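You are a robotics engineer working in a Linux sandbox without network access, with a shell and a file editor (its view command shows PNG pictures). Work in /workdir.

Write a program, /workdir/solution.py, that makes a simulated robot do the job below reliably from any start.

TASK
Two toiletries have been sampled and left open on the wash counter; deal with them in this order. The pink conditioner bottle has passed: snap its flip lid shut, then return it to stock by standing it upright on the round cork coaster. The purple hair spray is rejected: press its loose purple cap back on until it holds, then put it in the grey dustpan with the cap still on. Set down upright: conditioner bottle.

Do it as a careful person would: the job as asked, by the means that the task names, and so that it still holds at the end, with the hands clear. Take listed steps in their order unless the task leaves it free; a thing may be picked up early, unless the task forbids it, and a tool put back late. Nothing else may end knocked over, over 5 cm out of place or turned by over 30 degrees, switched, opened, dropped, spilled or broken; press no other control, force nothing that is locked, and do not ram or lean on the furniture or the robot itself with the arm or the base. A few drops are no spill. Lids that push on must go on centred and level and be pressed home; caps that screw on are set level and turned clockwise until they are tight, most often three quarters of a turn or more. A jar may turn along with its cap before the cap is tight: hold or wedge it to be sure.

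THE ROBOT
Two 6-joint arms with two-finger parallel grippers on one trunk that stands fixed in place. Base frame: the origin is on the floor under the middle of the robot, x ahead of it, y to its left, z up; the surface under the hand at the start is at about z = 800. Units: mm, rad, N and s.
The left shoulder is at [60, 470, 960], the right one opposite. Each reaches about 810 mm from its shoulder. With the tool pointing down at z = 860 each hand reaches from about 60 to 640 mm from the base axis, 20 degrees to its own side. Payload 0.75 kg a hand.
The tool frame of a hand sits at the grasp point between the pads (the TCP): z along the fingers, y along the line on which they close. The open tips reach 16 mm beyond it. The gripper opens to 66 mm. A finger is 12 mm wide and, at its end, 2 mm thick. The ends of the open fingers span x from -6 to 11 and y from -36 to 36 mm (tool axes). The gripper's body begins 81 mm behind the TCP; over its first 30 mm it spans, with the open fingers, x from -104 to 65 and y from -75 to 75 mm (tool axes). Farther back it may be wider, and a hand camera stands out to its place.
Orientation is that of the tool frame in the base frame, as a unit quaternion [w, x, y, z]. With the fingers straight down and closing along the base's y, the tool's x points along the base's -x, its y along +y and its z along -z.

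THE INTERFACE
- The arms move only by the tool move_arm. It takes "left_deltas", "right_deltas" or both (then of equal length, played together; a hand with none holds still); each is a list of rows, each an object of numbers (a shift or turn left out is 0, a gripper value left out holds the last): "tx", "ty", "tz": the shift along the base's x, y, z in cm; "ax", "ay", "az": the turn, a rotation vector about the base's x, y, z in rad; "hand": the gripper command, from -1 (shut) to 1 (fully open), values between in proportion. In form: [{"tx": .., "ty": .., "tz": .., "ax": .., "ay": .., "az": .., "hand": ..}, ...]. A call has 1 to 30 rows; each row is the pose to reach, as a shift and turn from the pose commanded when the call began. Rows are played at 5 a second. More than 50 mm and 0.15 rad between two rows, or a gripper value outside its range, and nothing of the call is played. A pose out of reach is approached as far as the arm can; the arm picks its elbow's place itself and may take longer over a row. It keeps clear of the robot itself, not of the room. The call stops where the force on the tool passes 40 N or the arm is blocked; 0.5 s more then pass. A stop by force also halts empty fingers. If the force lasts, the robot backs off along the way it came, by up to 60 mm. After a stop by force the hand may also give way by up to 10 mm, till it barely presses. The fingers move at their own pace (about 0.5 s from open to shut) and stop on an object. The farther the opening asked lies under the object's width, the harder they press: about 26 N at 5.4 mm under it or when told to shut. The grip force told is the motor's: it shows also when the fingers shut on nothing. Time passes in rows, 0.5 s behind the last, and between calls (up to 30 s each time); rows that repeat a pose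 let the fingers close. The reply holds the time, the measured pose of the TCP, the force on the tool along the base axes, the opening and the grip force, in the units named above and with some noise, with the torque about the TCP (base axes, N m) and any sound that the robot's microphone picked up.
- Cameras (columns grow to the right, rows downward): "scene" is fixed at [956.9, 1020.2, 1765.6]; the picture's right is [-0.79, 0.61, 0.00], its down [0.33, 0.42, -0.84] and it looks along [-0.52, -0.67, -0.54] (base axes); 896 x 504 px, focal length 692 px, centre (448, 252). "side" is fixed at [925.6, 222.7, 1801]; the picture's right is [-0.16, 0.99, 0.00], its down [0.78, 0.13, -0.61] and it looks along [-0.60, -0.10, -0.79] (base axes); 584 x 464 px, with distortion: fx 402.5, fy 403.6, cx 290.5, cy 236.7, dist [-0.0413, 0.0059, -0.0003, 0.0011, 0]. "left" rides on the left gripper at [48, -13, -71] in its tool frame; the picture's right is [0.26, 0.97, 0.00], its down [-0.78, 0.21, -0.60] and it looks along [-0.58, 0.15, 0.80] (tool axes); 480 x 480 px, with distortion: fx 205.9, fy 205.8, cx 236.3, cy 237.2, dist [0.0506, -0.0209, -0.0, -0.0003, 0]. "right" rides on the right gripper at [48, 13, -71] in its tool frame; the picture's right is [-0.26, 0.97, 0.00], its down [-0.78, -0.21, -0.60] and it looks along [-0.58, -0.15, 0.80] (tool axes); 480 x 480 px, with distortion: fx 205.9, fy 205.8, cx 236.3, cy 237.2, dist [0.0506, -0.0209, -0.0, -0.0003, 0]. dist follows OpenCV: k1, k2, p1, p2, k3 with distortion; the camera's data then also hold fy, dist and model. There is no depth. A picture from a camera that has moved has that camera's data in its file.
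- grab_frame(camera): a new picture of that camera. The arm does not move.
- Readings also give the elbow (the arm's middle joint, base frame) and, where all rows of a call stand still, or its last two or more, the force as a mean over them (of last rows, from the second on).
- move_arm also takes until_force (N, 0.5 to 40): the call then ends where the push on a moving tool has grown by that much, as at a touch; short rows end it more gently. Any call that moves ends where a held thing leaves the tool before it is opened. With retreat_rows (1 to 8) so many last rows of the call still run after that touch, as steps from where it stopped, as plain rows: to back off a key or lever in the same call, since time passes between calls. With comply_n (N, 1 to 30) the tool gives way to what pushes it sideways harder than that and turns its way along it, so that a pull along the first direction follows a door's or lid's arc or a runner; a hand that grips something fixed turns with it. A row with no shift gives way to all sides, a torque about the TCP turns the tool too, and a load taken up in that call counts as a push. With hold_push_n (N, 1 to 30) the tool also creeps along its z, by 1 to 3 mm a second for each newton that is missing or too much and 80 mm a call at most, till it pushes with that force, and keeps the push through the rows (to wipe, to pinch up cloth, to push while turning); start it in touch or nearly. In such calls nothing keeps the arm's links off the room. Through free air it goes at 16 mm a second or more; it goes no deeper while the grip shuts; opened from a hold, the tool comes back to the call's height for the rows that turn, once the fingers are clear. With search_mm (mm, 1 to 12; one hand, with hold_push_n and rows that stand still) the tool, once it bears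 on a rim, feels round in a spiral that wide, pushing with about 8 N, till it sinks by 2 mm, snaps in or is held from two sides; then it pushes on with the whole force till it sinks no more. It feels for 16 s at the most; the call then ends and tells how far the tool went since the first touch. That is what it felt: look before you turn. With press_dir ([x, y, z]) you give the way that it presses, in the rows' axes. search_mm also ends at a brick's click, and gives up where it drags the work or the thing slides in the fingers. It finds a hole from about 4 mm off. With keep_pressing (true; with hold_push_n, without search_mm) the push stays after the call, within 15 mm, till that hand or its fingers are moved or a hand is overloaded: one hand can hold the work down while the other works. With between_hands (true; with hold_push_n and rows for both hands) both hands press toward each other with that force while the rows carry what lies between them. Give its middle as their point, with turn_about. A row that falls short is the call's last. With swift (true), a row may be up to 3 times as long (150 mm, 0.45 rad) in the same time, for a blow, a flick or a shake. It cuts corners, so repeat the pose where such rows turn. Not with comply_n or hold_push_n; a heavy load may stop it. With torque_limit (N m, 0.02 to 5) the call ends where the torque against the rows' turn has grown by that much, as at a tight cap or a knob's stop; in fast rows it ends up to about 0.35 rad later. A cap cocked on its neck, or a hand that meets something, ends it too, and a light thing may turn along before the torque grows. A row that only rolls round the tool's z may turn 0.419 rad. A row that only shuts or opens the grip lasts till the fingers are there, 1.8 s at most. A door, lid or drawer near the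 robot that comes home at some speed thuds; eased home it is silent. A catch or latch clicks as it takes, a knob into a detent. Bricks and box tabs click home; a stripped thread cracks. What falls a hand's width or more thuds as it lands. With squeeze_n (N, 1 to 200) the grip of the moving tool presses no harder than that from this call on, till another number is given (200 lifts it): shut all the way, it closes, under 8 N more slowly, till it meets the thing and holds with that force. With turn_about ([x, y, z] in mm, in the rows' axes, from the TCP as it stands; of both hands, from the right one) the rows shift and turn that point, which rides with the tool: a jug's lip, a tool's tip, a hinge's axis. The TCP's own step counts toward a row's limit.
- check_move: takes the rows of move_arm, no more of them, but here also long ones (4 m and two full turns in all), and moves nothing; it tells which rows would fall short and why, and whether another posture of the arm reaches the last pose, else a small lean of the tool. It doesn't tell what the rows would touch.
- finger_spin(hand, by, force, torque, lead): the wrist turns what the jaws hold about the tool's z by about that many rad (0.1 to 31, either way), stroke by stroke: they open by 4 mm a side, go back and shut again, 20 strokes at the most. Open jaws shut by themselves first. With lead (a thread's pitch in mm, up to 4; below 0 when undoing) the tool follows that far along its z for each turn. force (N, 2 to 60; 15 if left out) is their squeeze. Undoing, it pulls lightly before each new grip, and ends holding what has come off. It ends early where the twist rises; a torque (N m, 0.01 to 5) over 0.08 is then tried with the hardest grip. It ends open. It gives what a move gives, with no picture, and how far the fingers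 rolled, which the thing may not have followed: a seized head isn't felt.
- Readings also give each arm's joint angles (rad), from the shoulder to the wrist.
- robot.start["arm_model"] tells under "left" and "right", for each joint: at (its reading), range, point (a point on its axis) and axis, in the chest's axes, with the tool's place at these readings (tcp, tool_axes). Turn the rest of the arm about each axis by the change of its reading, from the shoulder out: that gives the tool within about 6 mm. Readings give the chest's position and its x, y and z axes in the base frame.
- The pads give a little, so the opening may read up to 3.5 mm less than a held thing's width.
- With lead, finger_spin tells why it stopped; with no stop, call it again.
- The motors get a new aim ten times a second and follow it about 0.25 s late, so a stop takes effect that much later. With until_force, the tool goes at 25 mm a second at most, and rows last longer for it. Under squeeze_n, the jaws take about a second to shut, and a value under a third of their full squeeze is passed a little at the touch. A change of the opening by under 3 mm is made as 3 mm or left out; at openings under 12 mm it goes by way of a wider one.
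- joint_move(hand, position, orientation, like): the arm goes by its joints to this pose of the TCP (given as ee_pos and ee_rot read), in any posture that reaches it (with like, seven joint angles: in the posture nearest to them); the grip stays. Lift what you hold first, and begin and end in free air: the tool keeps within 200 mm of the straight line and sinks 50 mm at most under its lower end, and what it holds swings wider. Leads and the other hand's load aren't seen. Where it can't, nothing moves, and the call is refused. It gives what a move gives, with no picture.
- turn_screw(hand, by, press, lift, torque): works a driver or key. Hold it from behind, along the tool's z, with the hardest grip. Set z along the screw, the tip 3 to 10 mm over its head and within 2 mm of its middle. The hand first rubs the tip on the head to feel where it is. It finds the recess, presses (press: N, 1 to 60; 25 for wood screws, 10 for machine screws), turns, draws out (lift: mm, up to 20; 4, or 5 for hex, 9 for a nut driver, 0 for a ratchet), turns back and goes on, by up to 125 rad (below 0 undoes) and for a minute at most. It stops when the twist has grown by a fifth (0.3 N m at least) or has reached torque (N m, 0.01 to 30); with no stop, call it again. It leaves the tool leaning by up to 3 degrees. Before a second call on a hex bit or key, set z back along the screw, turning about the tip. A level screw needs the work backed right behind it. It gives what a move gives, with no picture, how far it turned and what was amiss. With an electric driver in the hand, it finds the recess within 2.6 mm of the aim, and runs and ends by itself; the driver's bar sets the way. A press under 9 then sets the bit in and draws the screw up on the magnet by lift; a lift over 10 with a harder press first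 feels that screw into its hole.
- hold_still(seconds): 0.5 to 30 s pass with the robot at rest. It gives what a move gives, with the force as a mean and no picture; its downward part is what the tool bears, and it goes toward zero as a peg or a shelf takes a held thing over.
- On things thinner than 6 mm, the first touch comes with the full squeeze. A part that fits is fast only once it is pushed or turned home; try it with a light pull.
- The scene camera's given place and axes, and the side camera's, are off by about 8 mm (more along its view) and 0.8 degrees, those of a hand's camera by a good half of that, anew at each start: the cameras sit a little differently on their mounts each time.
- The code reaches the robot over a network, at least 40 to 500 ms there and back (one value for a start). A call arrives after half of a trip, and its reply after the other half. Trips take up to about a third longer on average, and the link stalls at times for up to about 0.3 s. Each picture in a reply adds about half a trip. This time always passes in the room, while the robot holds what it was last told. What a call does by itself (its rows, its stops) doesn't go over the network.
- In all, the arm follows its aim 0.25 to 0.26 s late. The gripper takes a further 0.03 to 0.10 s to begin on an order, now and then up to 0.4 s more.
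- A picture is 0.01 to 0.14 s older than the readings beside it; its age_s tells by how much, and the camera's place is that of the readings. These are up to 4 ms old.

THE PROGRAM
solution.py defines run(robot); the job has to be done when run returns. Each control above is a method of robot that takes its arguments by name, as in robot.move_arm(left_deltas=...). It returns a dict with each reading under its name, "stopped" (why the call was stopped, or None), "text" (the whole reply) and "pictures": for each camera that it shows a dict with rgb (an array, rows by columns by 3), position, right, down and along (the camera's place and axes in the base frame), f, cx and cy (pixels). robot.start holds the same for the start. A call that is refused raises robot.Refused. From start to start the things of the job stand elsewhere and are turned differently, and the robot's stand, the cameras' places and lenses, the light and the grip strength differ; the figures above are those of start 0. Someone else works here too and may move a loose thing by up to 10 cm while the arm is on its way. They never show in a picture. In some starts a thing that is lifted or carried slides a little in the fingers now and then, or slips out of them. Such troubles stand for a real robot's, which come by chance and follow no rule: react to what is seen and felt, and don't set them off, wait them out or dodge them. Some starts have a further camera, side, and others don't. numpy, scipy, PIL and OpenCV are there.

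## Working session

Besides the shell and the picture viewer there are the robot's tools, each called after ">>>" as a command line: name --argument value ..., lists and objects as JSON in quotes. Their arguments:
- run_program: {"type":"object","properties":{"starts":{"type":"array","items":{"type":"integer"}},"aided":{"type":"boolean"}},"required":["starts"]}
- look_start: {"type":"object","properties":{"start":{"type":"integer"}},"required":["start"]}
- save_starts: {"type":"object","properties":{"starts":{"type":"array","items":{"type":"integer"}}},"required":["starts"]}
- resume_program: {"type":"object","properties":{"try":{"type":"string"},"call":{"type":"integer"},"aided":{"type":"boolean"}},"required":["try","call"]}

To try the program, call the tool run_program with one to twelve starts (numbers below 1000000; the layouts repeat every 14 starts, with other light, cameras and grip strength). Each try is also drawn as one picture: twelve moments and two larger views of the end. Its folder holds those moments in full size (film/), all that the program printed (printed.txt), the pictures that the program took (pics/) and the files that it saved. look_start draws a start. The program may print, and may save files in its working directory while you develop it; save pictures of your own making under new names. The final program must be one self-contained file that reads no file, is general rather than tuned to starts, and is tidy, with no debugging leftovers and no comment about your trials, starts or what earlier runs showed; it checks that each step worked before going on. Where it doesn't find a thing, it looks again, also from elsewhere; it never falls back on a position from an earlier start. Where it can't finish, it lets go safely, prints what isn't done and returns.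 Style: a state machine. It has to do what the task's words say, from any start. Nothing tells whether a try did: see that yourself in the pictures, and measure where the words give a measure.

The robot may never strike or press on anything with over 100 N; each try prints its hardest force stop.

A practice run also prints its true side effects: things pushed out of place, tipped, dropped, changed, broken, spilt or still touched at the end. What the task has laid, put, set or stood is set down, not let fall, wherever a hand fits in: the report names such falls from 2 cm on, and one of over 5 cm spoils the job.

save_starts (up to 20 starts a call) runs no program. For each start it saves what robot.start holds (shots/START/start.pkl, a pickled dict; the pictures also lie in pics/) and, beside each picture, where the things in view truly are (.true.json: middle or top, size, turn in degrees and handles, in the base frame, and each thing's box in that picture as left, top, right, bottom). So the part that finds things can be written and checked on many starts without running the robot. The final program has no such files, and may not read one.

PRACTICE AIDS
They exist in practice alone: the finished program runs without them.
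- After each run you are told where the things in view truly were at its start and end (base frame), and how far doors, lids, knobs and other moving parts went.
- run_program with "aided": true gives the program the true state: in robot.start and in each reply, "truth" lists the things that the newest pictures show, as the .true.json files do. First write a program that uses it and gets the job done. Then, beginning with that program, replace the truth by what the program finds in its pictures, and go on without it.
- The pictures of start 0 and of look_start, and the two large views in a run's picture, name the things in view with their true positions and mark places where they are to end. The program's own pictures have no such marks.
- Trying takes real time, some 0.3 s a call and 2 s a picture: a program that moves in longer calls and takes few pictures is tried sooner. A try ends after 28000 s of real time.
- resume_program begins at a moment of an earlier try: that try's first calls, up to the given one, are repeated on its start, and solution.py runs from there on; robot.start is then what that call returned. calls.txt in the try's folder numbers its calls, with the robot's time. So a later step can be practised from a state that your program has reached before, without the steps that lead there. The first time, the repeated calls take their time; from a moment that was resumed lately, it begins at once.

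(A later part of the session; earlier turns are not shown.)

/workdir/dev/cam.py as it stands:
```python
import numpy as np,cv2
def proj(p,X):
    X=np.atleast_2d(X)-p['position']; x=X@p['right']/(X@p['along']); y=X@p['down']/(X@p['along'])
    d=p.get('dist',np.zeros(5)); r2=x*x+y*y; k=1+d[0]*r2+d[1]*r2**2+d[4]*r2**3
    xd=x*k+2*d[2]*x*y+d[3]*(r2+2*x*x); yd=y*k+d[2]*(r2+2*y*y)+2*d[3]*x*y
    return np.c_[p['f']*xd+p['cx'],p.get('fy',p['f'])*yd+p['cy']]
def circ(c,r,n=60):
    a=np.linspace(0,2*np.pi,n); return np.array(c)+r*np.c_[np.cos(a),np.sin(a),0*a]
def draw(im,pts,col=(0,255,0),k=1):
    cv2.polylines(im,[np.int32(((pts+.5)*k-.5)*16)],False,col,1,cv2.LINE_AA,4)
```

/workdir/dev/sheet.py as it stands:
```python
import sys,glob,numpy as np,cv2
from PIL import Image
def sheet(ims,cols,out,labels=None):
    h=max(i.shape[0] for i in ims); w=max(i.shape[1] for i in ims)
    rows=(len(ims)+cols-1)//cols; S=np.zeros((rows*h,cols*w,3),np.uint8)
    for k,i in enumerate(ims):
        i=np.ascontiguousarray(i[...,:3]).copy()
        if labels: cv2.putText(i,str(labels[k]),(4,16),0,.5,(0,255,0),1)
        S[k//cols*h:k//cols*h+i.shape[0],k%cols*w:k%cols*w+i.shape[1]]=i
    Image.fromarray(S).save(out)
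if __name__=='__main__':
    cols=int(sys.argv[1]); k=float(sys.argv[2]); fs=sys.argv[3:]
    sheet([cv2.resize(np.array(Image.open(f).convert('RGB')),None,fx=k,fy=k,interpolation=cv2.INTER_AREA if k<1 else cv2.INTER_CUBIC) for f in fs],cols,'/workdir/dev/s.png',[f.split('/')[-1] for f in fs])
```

View /workdir/dev/s1.png

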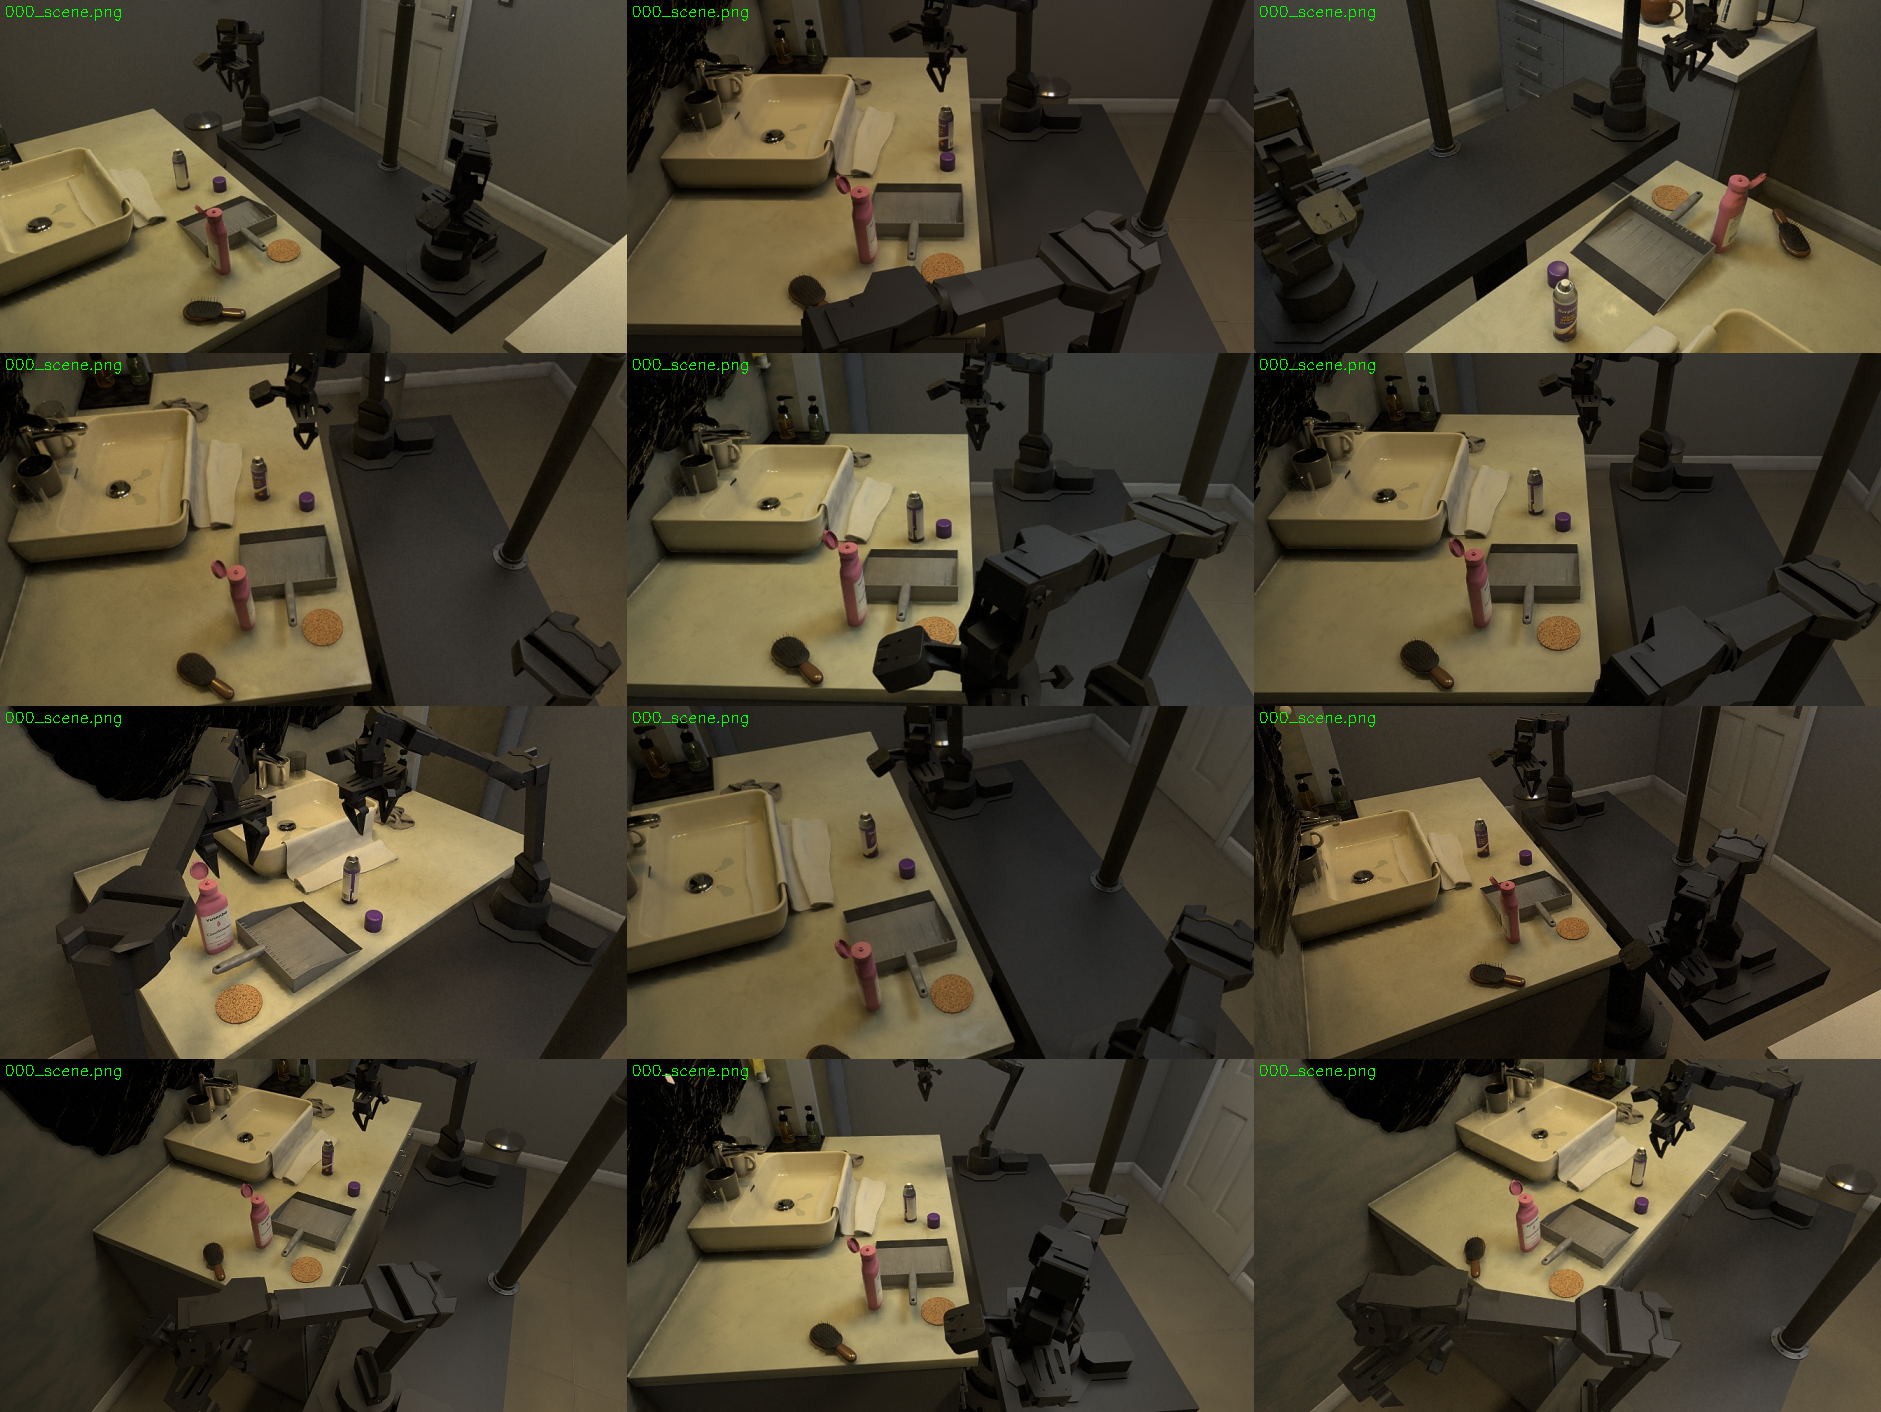

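View /workdir/dev/s2.png

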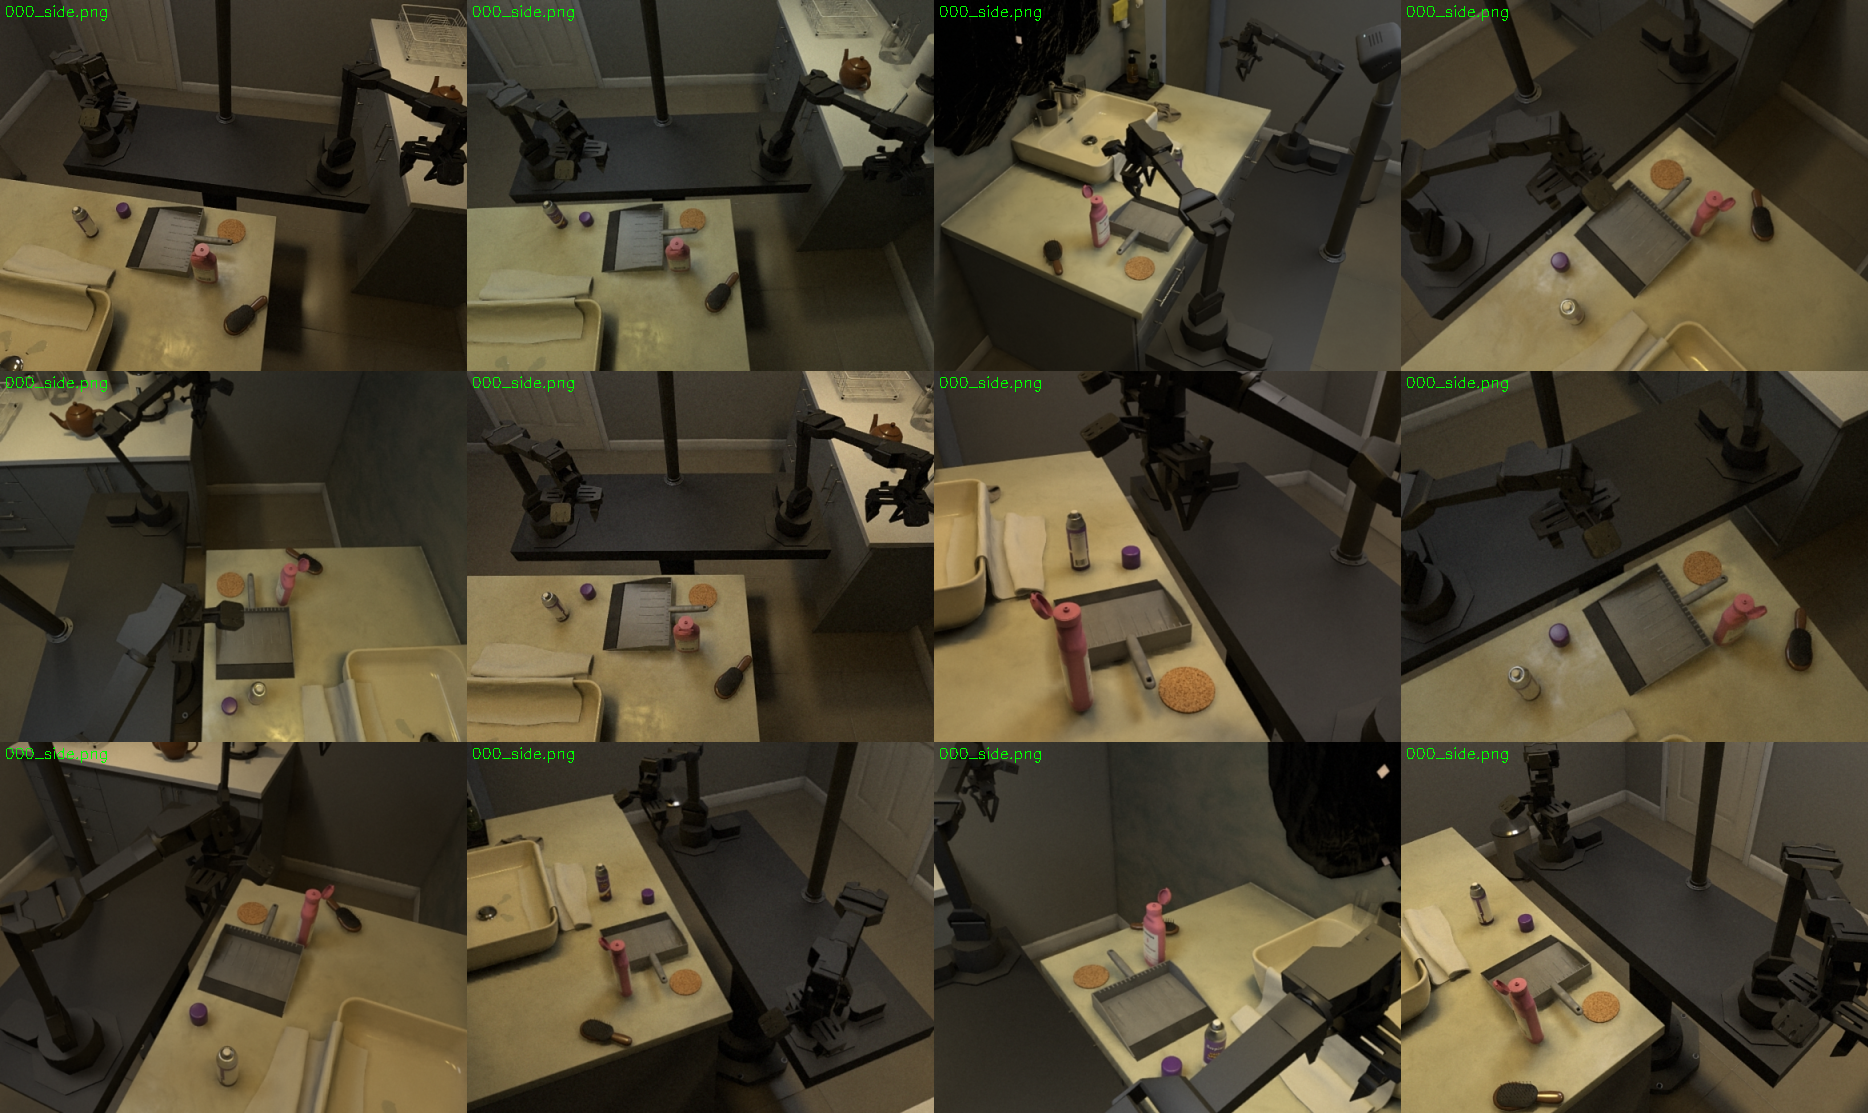

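```bash
cd /workdir; for r in 003_start0 004_start0 006_start0 007_start0 008_start0 009_start0; do echo $r; ls runs/$r/pics | grep png | tr '\n' ' '; echo; done; python3 dev/sheet.py 4 1 $(ls runs/006_start0/pics/*left.png | head -8) $(ls runs/007_start0/pics/*left.png | tail -4); cp dev/s.png dev/s1.png;  python3 dev/sheet.py 4 1 $(ls runs/008_start0/pics/*right.png | head -12); cp dev/s.png dev/s2.png
```

```text
003_start0
000_left.png 000_right.png 000_scene.png 000_side.png 003_right.png 007_right.png 010_right.png 015_right.png 018_right.png 022_left.png 025_left.png 028_left.png 029_scene.png 
004_start0
000_left.png 000_right.png 000_scene.png 000_side.png 005_left.png 007_left.png 010_left.png 011_scene.png 012_side.png 014_left.png 016_left.png 018_left.png 020_left.png 023_left.png 025_left.png 027_left.png 029_left.png 039_left.png 040_scene.png 042_left.png 044_left.png 
006_start0
000_left.png 000_right.png 000_scene.png 000_side.png 004_left.png 007_left.png 010_left.png 012_left.png 014_left.png 017_left.png 019_left.png 021_left.png 023_left.png 026_left.png 028_left.png 030_left.png 
007_start0
033_scene.png 035_left.png 037_left.png 040_left.png 042_left.png 044_left.png 046_left.png 049_left.png 051_left.png 053_left.png 055_left.png 058_left.png 060_left.png 062_left.png 063_scene.png 065_left.png 067_left.png 076_left.png 
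008_start0
000_left.png 000_right.png 000_scene.png 000_side.png 002_right.png 004_right.png 007_right.png 009_right.png 011_right.png 014_right.png 016_right.png 018_right.png 022_right.png 024_right.png 026_right.png 029_right.png 031_right.png 033_right.png 035_right.png 038_right.png 040_right.png 042_right.png 045_right.png 047_right.png 050_right.png 052_right.png 055_right.png 057_right.png 059_right.png 
009_start0
027_right.png 103_right.png 105_right.png 
```

View /workdir/dev/s1.png

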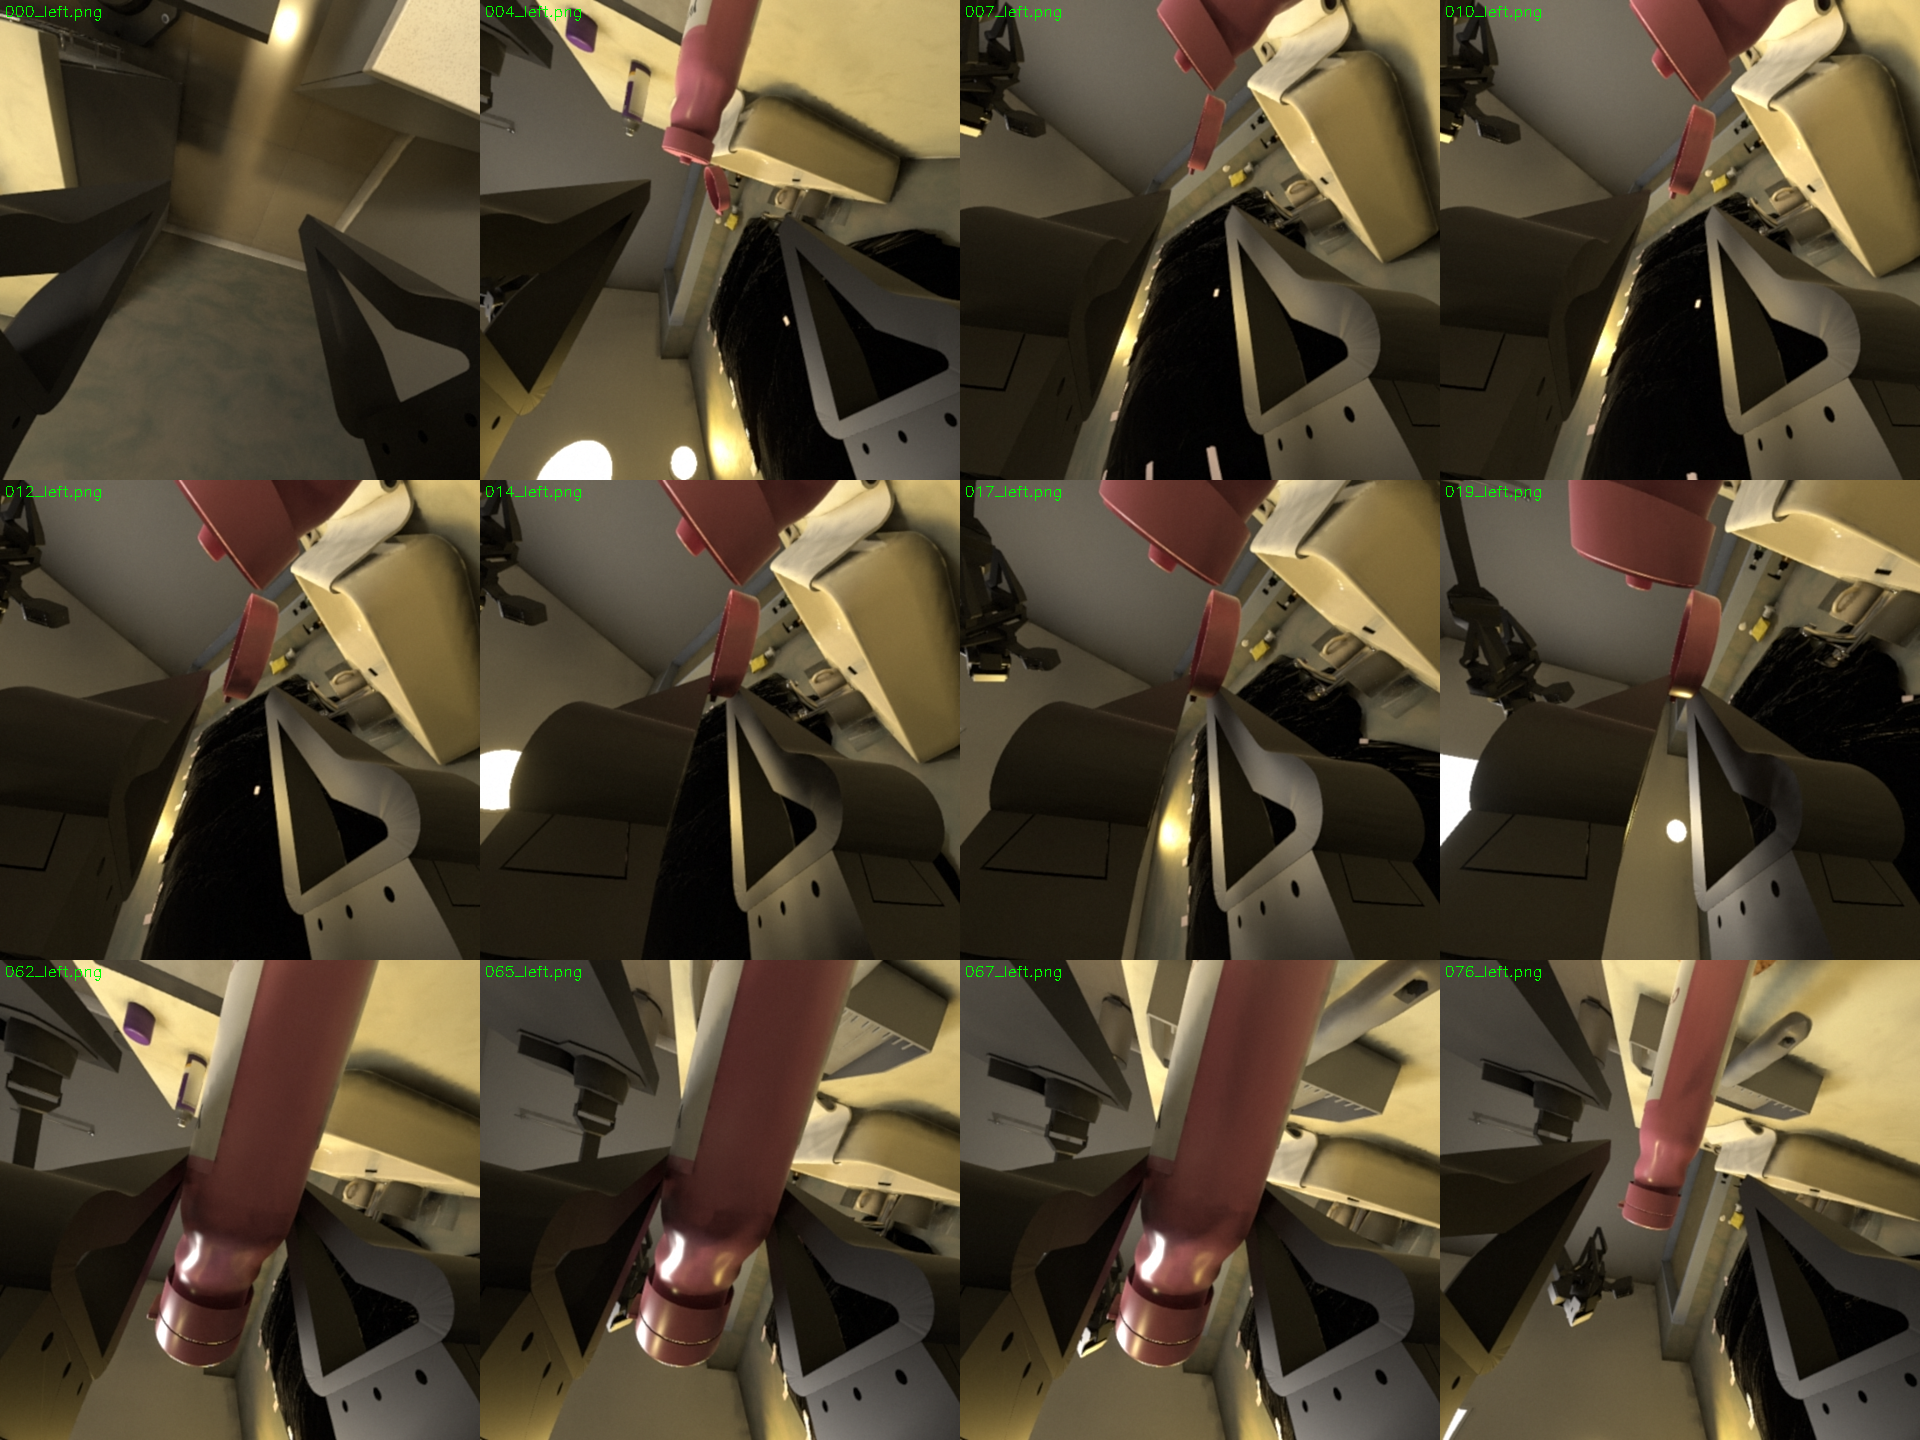

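View /workdir/dev/s2.png

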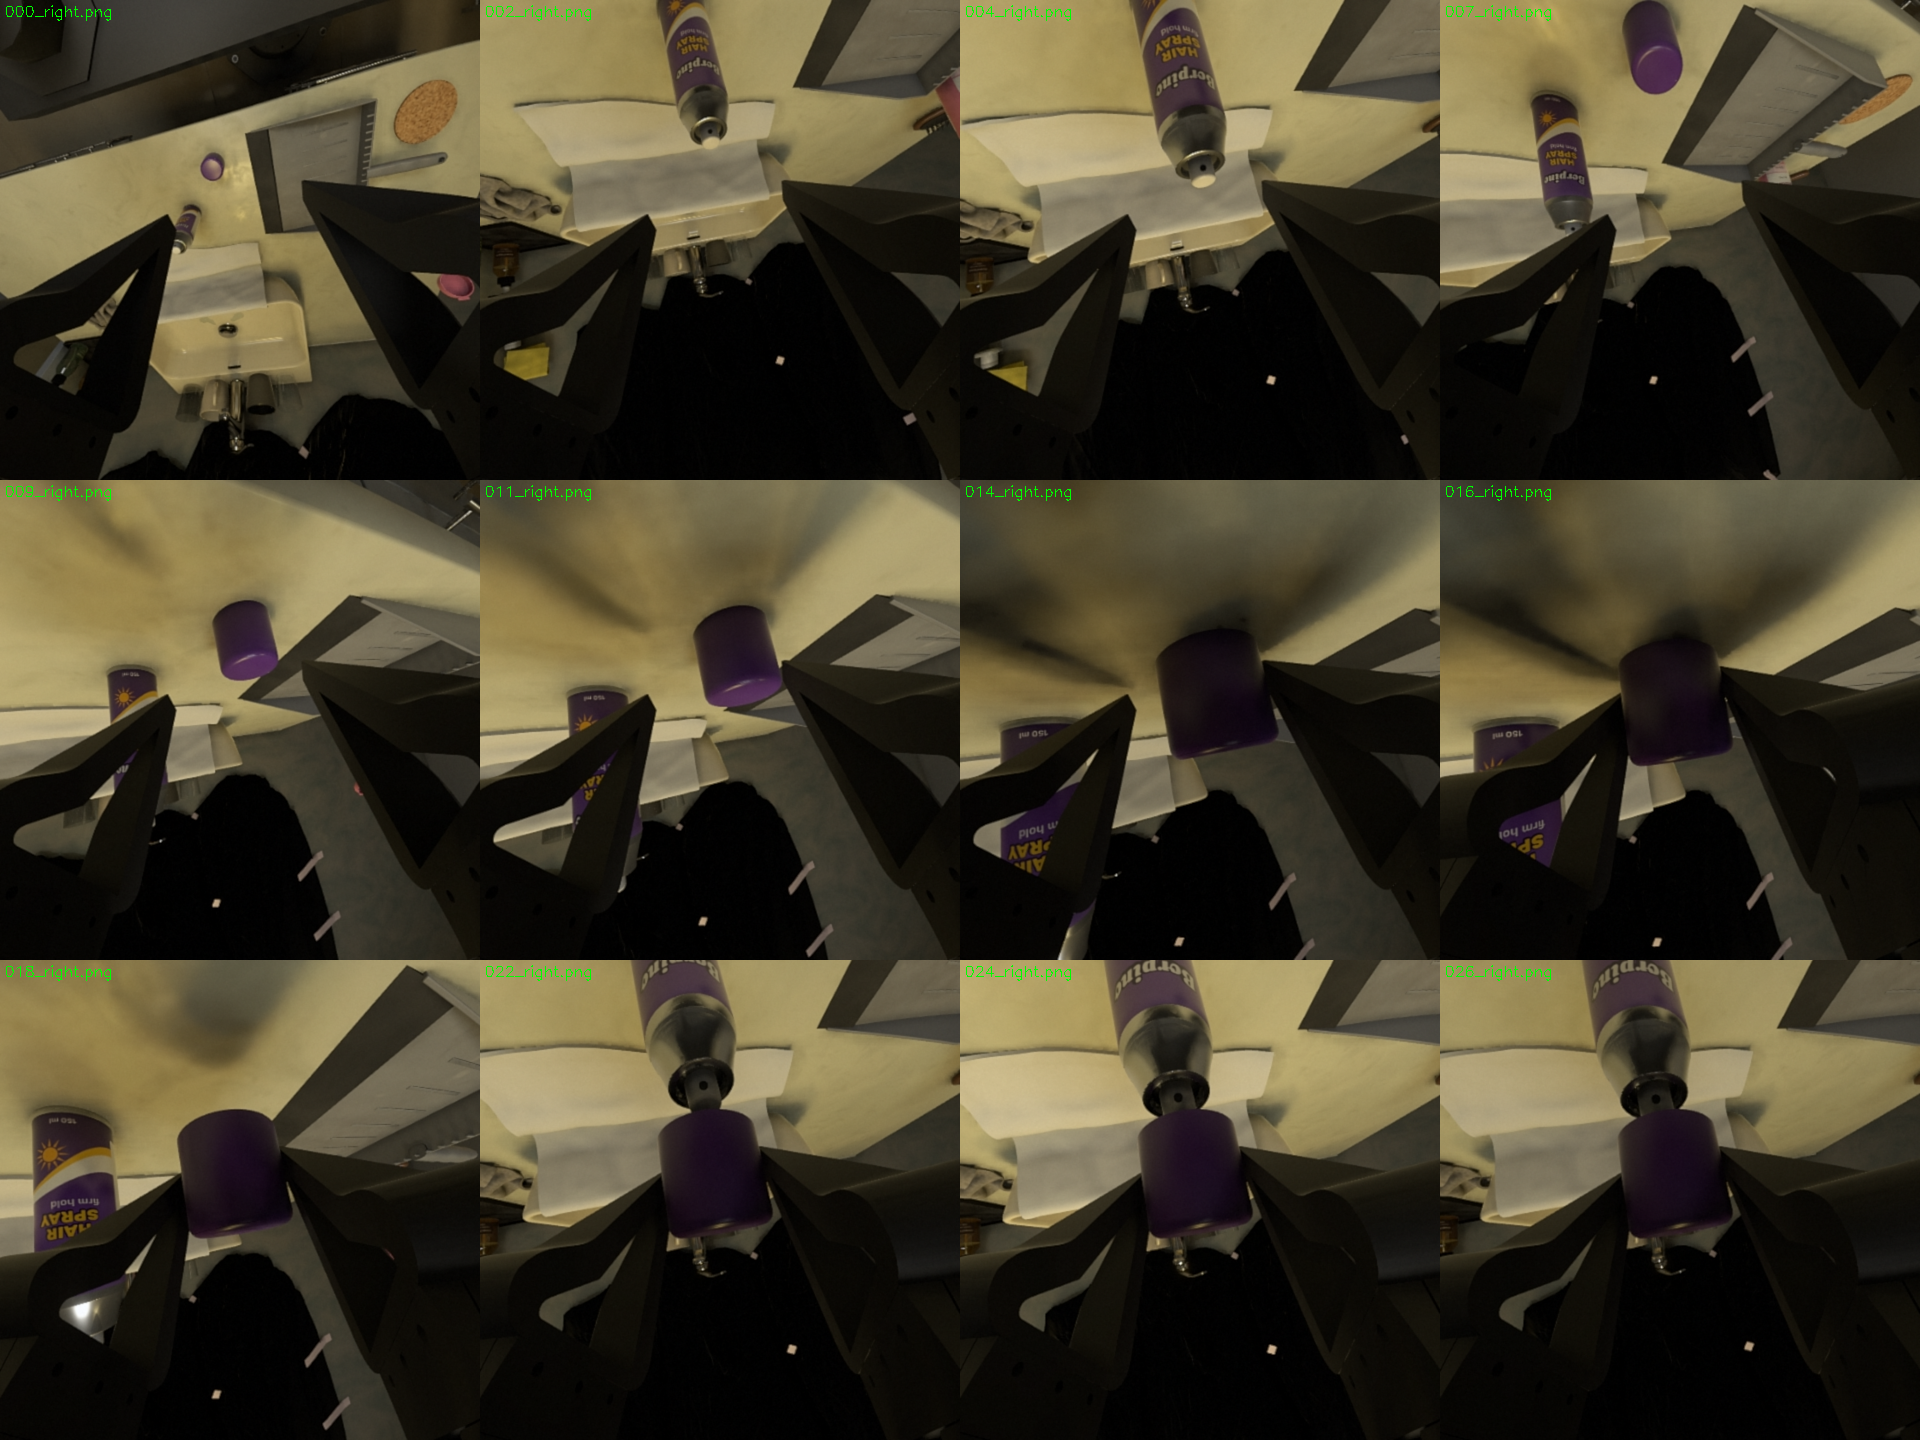

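```bash
cd /workdir; cat > dev/f1.py <<'E'
import pickle,numpy as np,cv2,sys
sys.path.insert(0,'dev')
from sheet import sheet
from cam import *
from scipy.spatial.transform import Rotation as Rot
ims=[]
for s in range(20):
    d=pickle.load(open(f'shots/{s}/start.pkl','rb')); p=d['pictures']['right']
    w,x,y,z=d['right_ee_rot']; R=Rot.from_quat([x,y,z,w]).as_matrix(); t=np.array(d['right_ee_pos'])
    print(s,np.round(R.T@(p['position']-t),1),np.round(R.T@p['along'],3),np.round(R.T@p['right'],3),p['f'],p['fy'],p['cx'],p['cy'],np.round(p['dist'],3),d['right_opening'])
    im=cv2.resize(p['rgb'][150:270,130:370],None,fx=2,fy=2,interpolation=cv2.INTER_CUBIC)
    im=np.uint8(255*(im/255.)**.6)
    for sy in(-1,1):
        q=proj(p,t+np.array([[-6,33*sy,16],[6,33*sy,16],[6,35*sy,16],[-6,35*sy,16],[-6,33*sy,16]])@R.T)
        draw(im,q-[130,150],k=2)
    ims.append(im)
sheet(ims,4,'dev/s.png',list(range(20)))
E
python3 dev/f1.py
```

```text
0 [ 48.2  11.9 -70.7] [-0.578 -0.155  0.801] [-0.256  0.967  0.003] 205.9 205.8 236.3 237.2 [ 0.051 -0.021 -0.    -0.     0.   ] 66.0
1 [ 48.2  13.4 -70.9] [-0.576 -0.152  0.803] [-0.256  0.967 -0.001] 205.9 205.8 236.3 237.2 [ 0.051 -0.021 -0.    -0.     0.   ] 66.0
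2 [ 48.4  13.5 -70.6] [-0.578 -0.154  0.802] [-0.257  0.967 -0.   ] 205.9 205.8 236.3 237.2 [ 0.051 -0.021 -0.    -0.     0.   ] 66.0
3 [ 47.9  12.4 -70.6] [-0.577 -0.153  0.802] [-0.257  0.966 -0.   ] 205.9 205.8 236.3 237.2 [ 0.051 -0.021 -0.    -0.     0.   ] 66.0
4 [ 47.5  12.6 -70. ] [-0.577 -0.155  0.802] [-0.257  0.966  0.002] 205.9 205.8 236.3 237.2 [ 0.051 -0.021 -0.    -0.     0.   ] 65.9
5 [ 47.5  12.5 -71. ] [-0.576 -0.154  0.803] [-0.256  0.967  0.001] 205.9 205.8 236.3 237.2 [ 0.051 -0.021 -0.    -0.     0.   ] 65.9
6 [ 47.8  13.2 -70.4] [-0.579 -0.154  0.801] [-0.257  0.967  0.   ] 205.9 205.8 236.3 237.2 [ 0.051 -0.021 -0.    -0.     0.   ] 66.0
7 [ 48.1  12.3 -70.8] [-0.576 -0.153  0.803] [-0.256  0.967  0.001] 205.9 205.8 236.3 237.2 [ 0.051 -0.021 -0.    -0.     0.   ] 66.0
8 [ 48.3  13.2 -70.7] [-0.577 -0.152  0.803] [-0.255  0.967  0.   ] 205.9 205.8 236.3 237.2 [ 0.051 -0.021 -0.    -0.     0.   ] 65.9
9 [ 47.2  12.8 -70.9] [-0.576 -0.155  0.802] [-0.258  0.966  0.   ] 205.9 205.8 236.3 237.2 [ 0.051 -0.021 -0.    -0.     0.   ] 66.0
10 [ 48.2  13.3 -70.7] [-0.577 -0.154  0.802] [-0.257  0.966  0.001] 205.9 205.8 236.3 237.2 [ 0.051 -0.021 -0.    -0.     0.   ] 65.9
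11 [ 47.1  13.1 -70.7] [-0.577 -0.153  0.802] [-0.256  0.967  0.001] 205.9 205.8 236.3 237.2 [ 0.051 -0.021 -0.    -0.     0.   ] 66.0
12 [ 47.9  12.3 -70.8] [-0.578 -0.152  0.801] [-0.256  0.967 -0.001] 205.9 205.8 236.3 237.2 [ 0.051 -0.021 -0.    -0.     0.   ] 66.0
13 [ 47.8  12.3 -70.7] [-0.578 -0.153  0.801] [-0.255  0.967  0.001] 205.9 205.8 236.3 237.2 [ 0.051 -0.021 -0.    -0.     0.   ] 66.0
14 [ 47.8  12.1 -70.9] [-0.575 -0.153  0.804] [-0.256  0.967  0.   ] 205.9 205.8 236.3 237.2 [ 0.051 -0.021 -0.    -0.     0.   ] 66.0
15 [ 48.9  12.7 -70.7] [-0.579 -0.153  0.801] [-0.257  0.967 -0.   ] 205.9 205.8 236.3 237.2 [ 0.051 -0.021 -0.    -0.     0.   ] 66.1
16 [ 48.1  11.6 -70.7] [-0.577 -0.152  0.802] [-0.257  0.966 -0.001] 205.9 205.8 236.3 237.2 [ 0.051 -0.021 -0.    -0.     0.   ] 65.9
17 [ 48.2  12.3 -71.1] [-0.576 -0.153  0.803] [-0.256  0.967  0.   ] 205.9 205.8 236.3 237.2 [ 0.051 -0.021 -0.    -0.     0.   ] 66.0
18 [ 48.8  13.1 -70.9] [-0.578 -0.152  0.802] [-0.256  0.967 -0.001] 205.9 205.8 236.3 237.2 [ 0.051 -0.021 -0.    -0.     0.   ] 66.0
19 [ 48.   11.8 -70.8] [-0.578 -0.152  0.802] [-0.255  0.967 -0.001] 205.9 205.8 236.3 237.2 [ 0.051 -0.021 -0.    -0.     0.   ] 66.1
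```

View /workdir/dev/s.png

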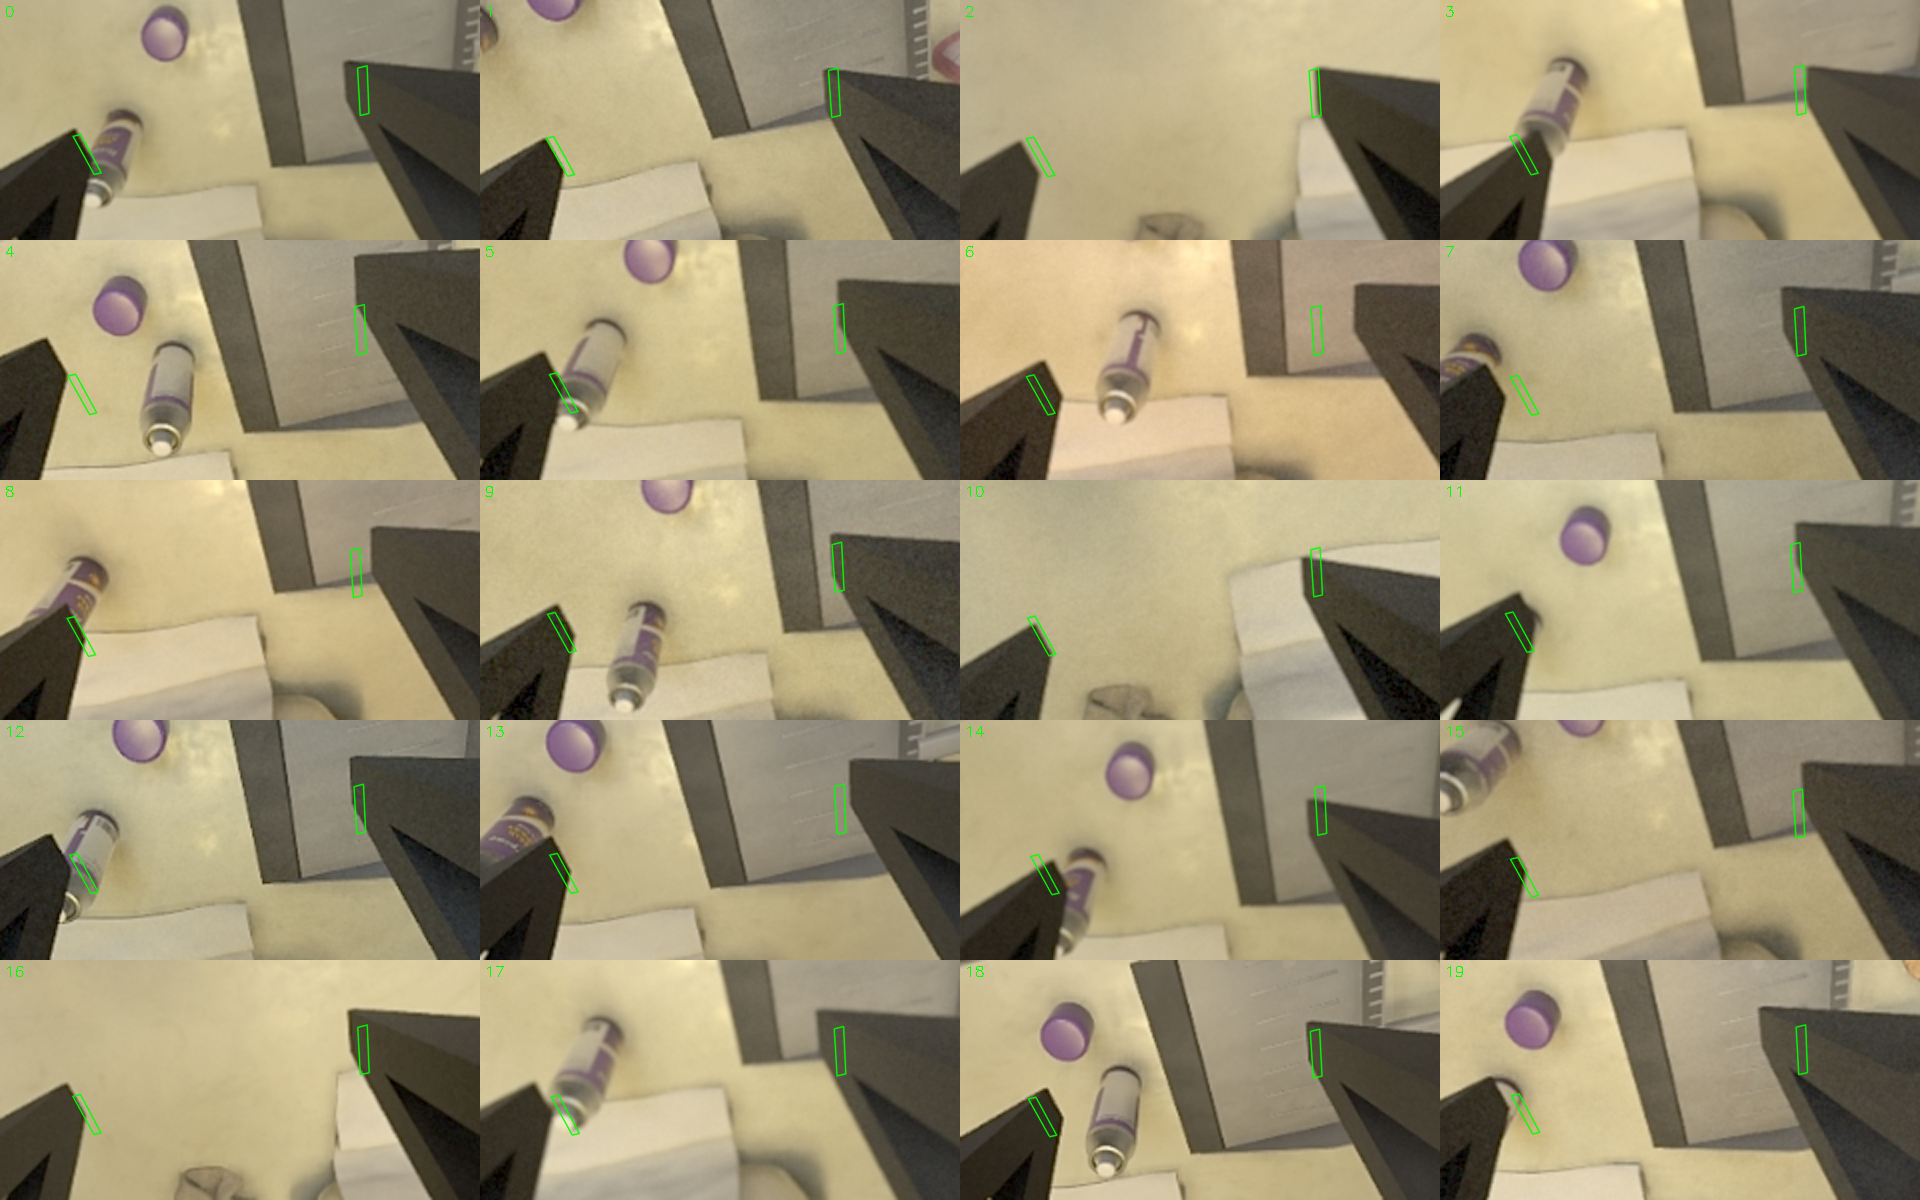

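```bash
cd /workdir; cat > dev/f2.py <<'E'
import pickle,numpy as np,cv2,sys
sys.path.insert(0,'dev')
from sheet import sheet
ims=[]
def und(p):
    K=np.array([[p['f'],0,p['cx']],[0,p['fy'],p['cy']],[0,0,1]]); return cv2.undistort(p['rgb'],K,np.array(p['dist']))
L=[und(pickle.load(open(f'shots/{s}/start.pkl','rb'))['pictures']['right']) for s in (2,)]
log=pickle.load(open('runs/004_start0/log.pkl','rb'))
P=[(i,e) for i,e in enumerate(log) if e[0]=='grab_frame' and 'left' in e[2]['pictures']]
print([(i,e[3]['left_opening']) for i,e in P])
L+=[und(P[k][1][2]['pictures']['left']) for k in (0,3)]
log=pickle.load(open('runs/003_start0/log.pkl','rb'))
print([ (e[0],len(e)) for e in log][:5])
for im in L:
    im=cv2.resize(np.uint8(255*(im/255.)**.5),None,fx=2,fy=2,interpolation=cv2.INTER_CUBIC)
    for k in range(0,480,40):
        cv2.line(im,(2*k,0),(2*k,8),(0,255,0)); cv2.putText(im,str(k),(2*k,22),0,.4,(0,255,0)); cv2.line(im,(0,2*k),(8,2*k),(0,255,0)); cv2.putText(im,str(k),(10,2*k+4),0,.4,(0,255,0))
    ims.append(im)
sheet(ims[:1]+ims[2:],2,'dev/s.png')
E
python3 dev/f2.py
```

```text
[(4, 66.0), (6, 66.0), (9, 0.0), (13, 0.0), (15, 0.0), (17, 0.0), (19, 0.0), (21, 0.0), (23, 0.0), (25, 0.0), (27, 0.0), (36, 0.0), (39, 0.0), (41, 66.0)]
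[('start', 4), ('move_arm', 4), ('move_arm', 4), ('grab_frame', 4), ('move_arm', 4)]
```

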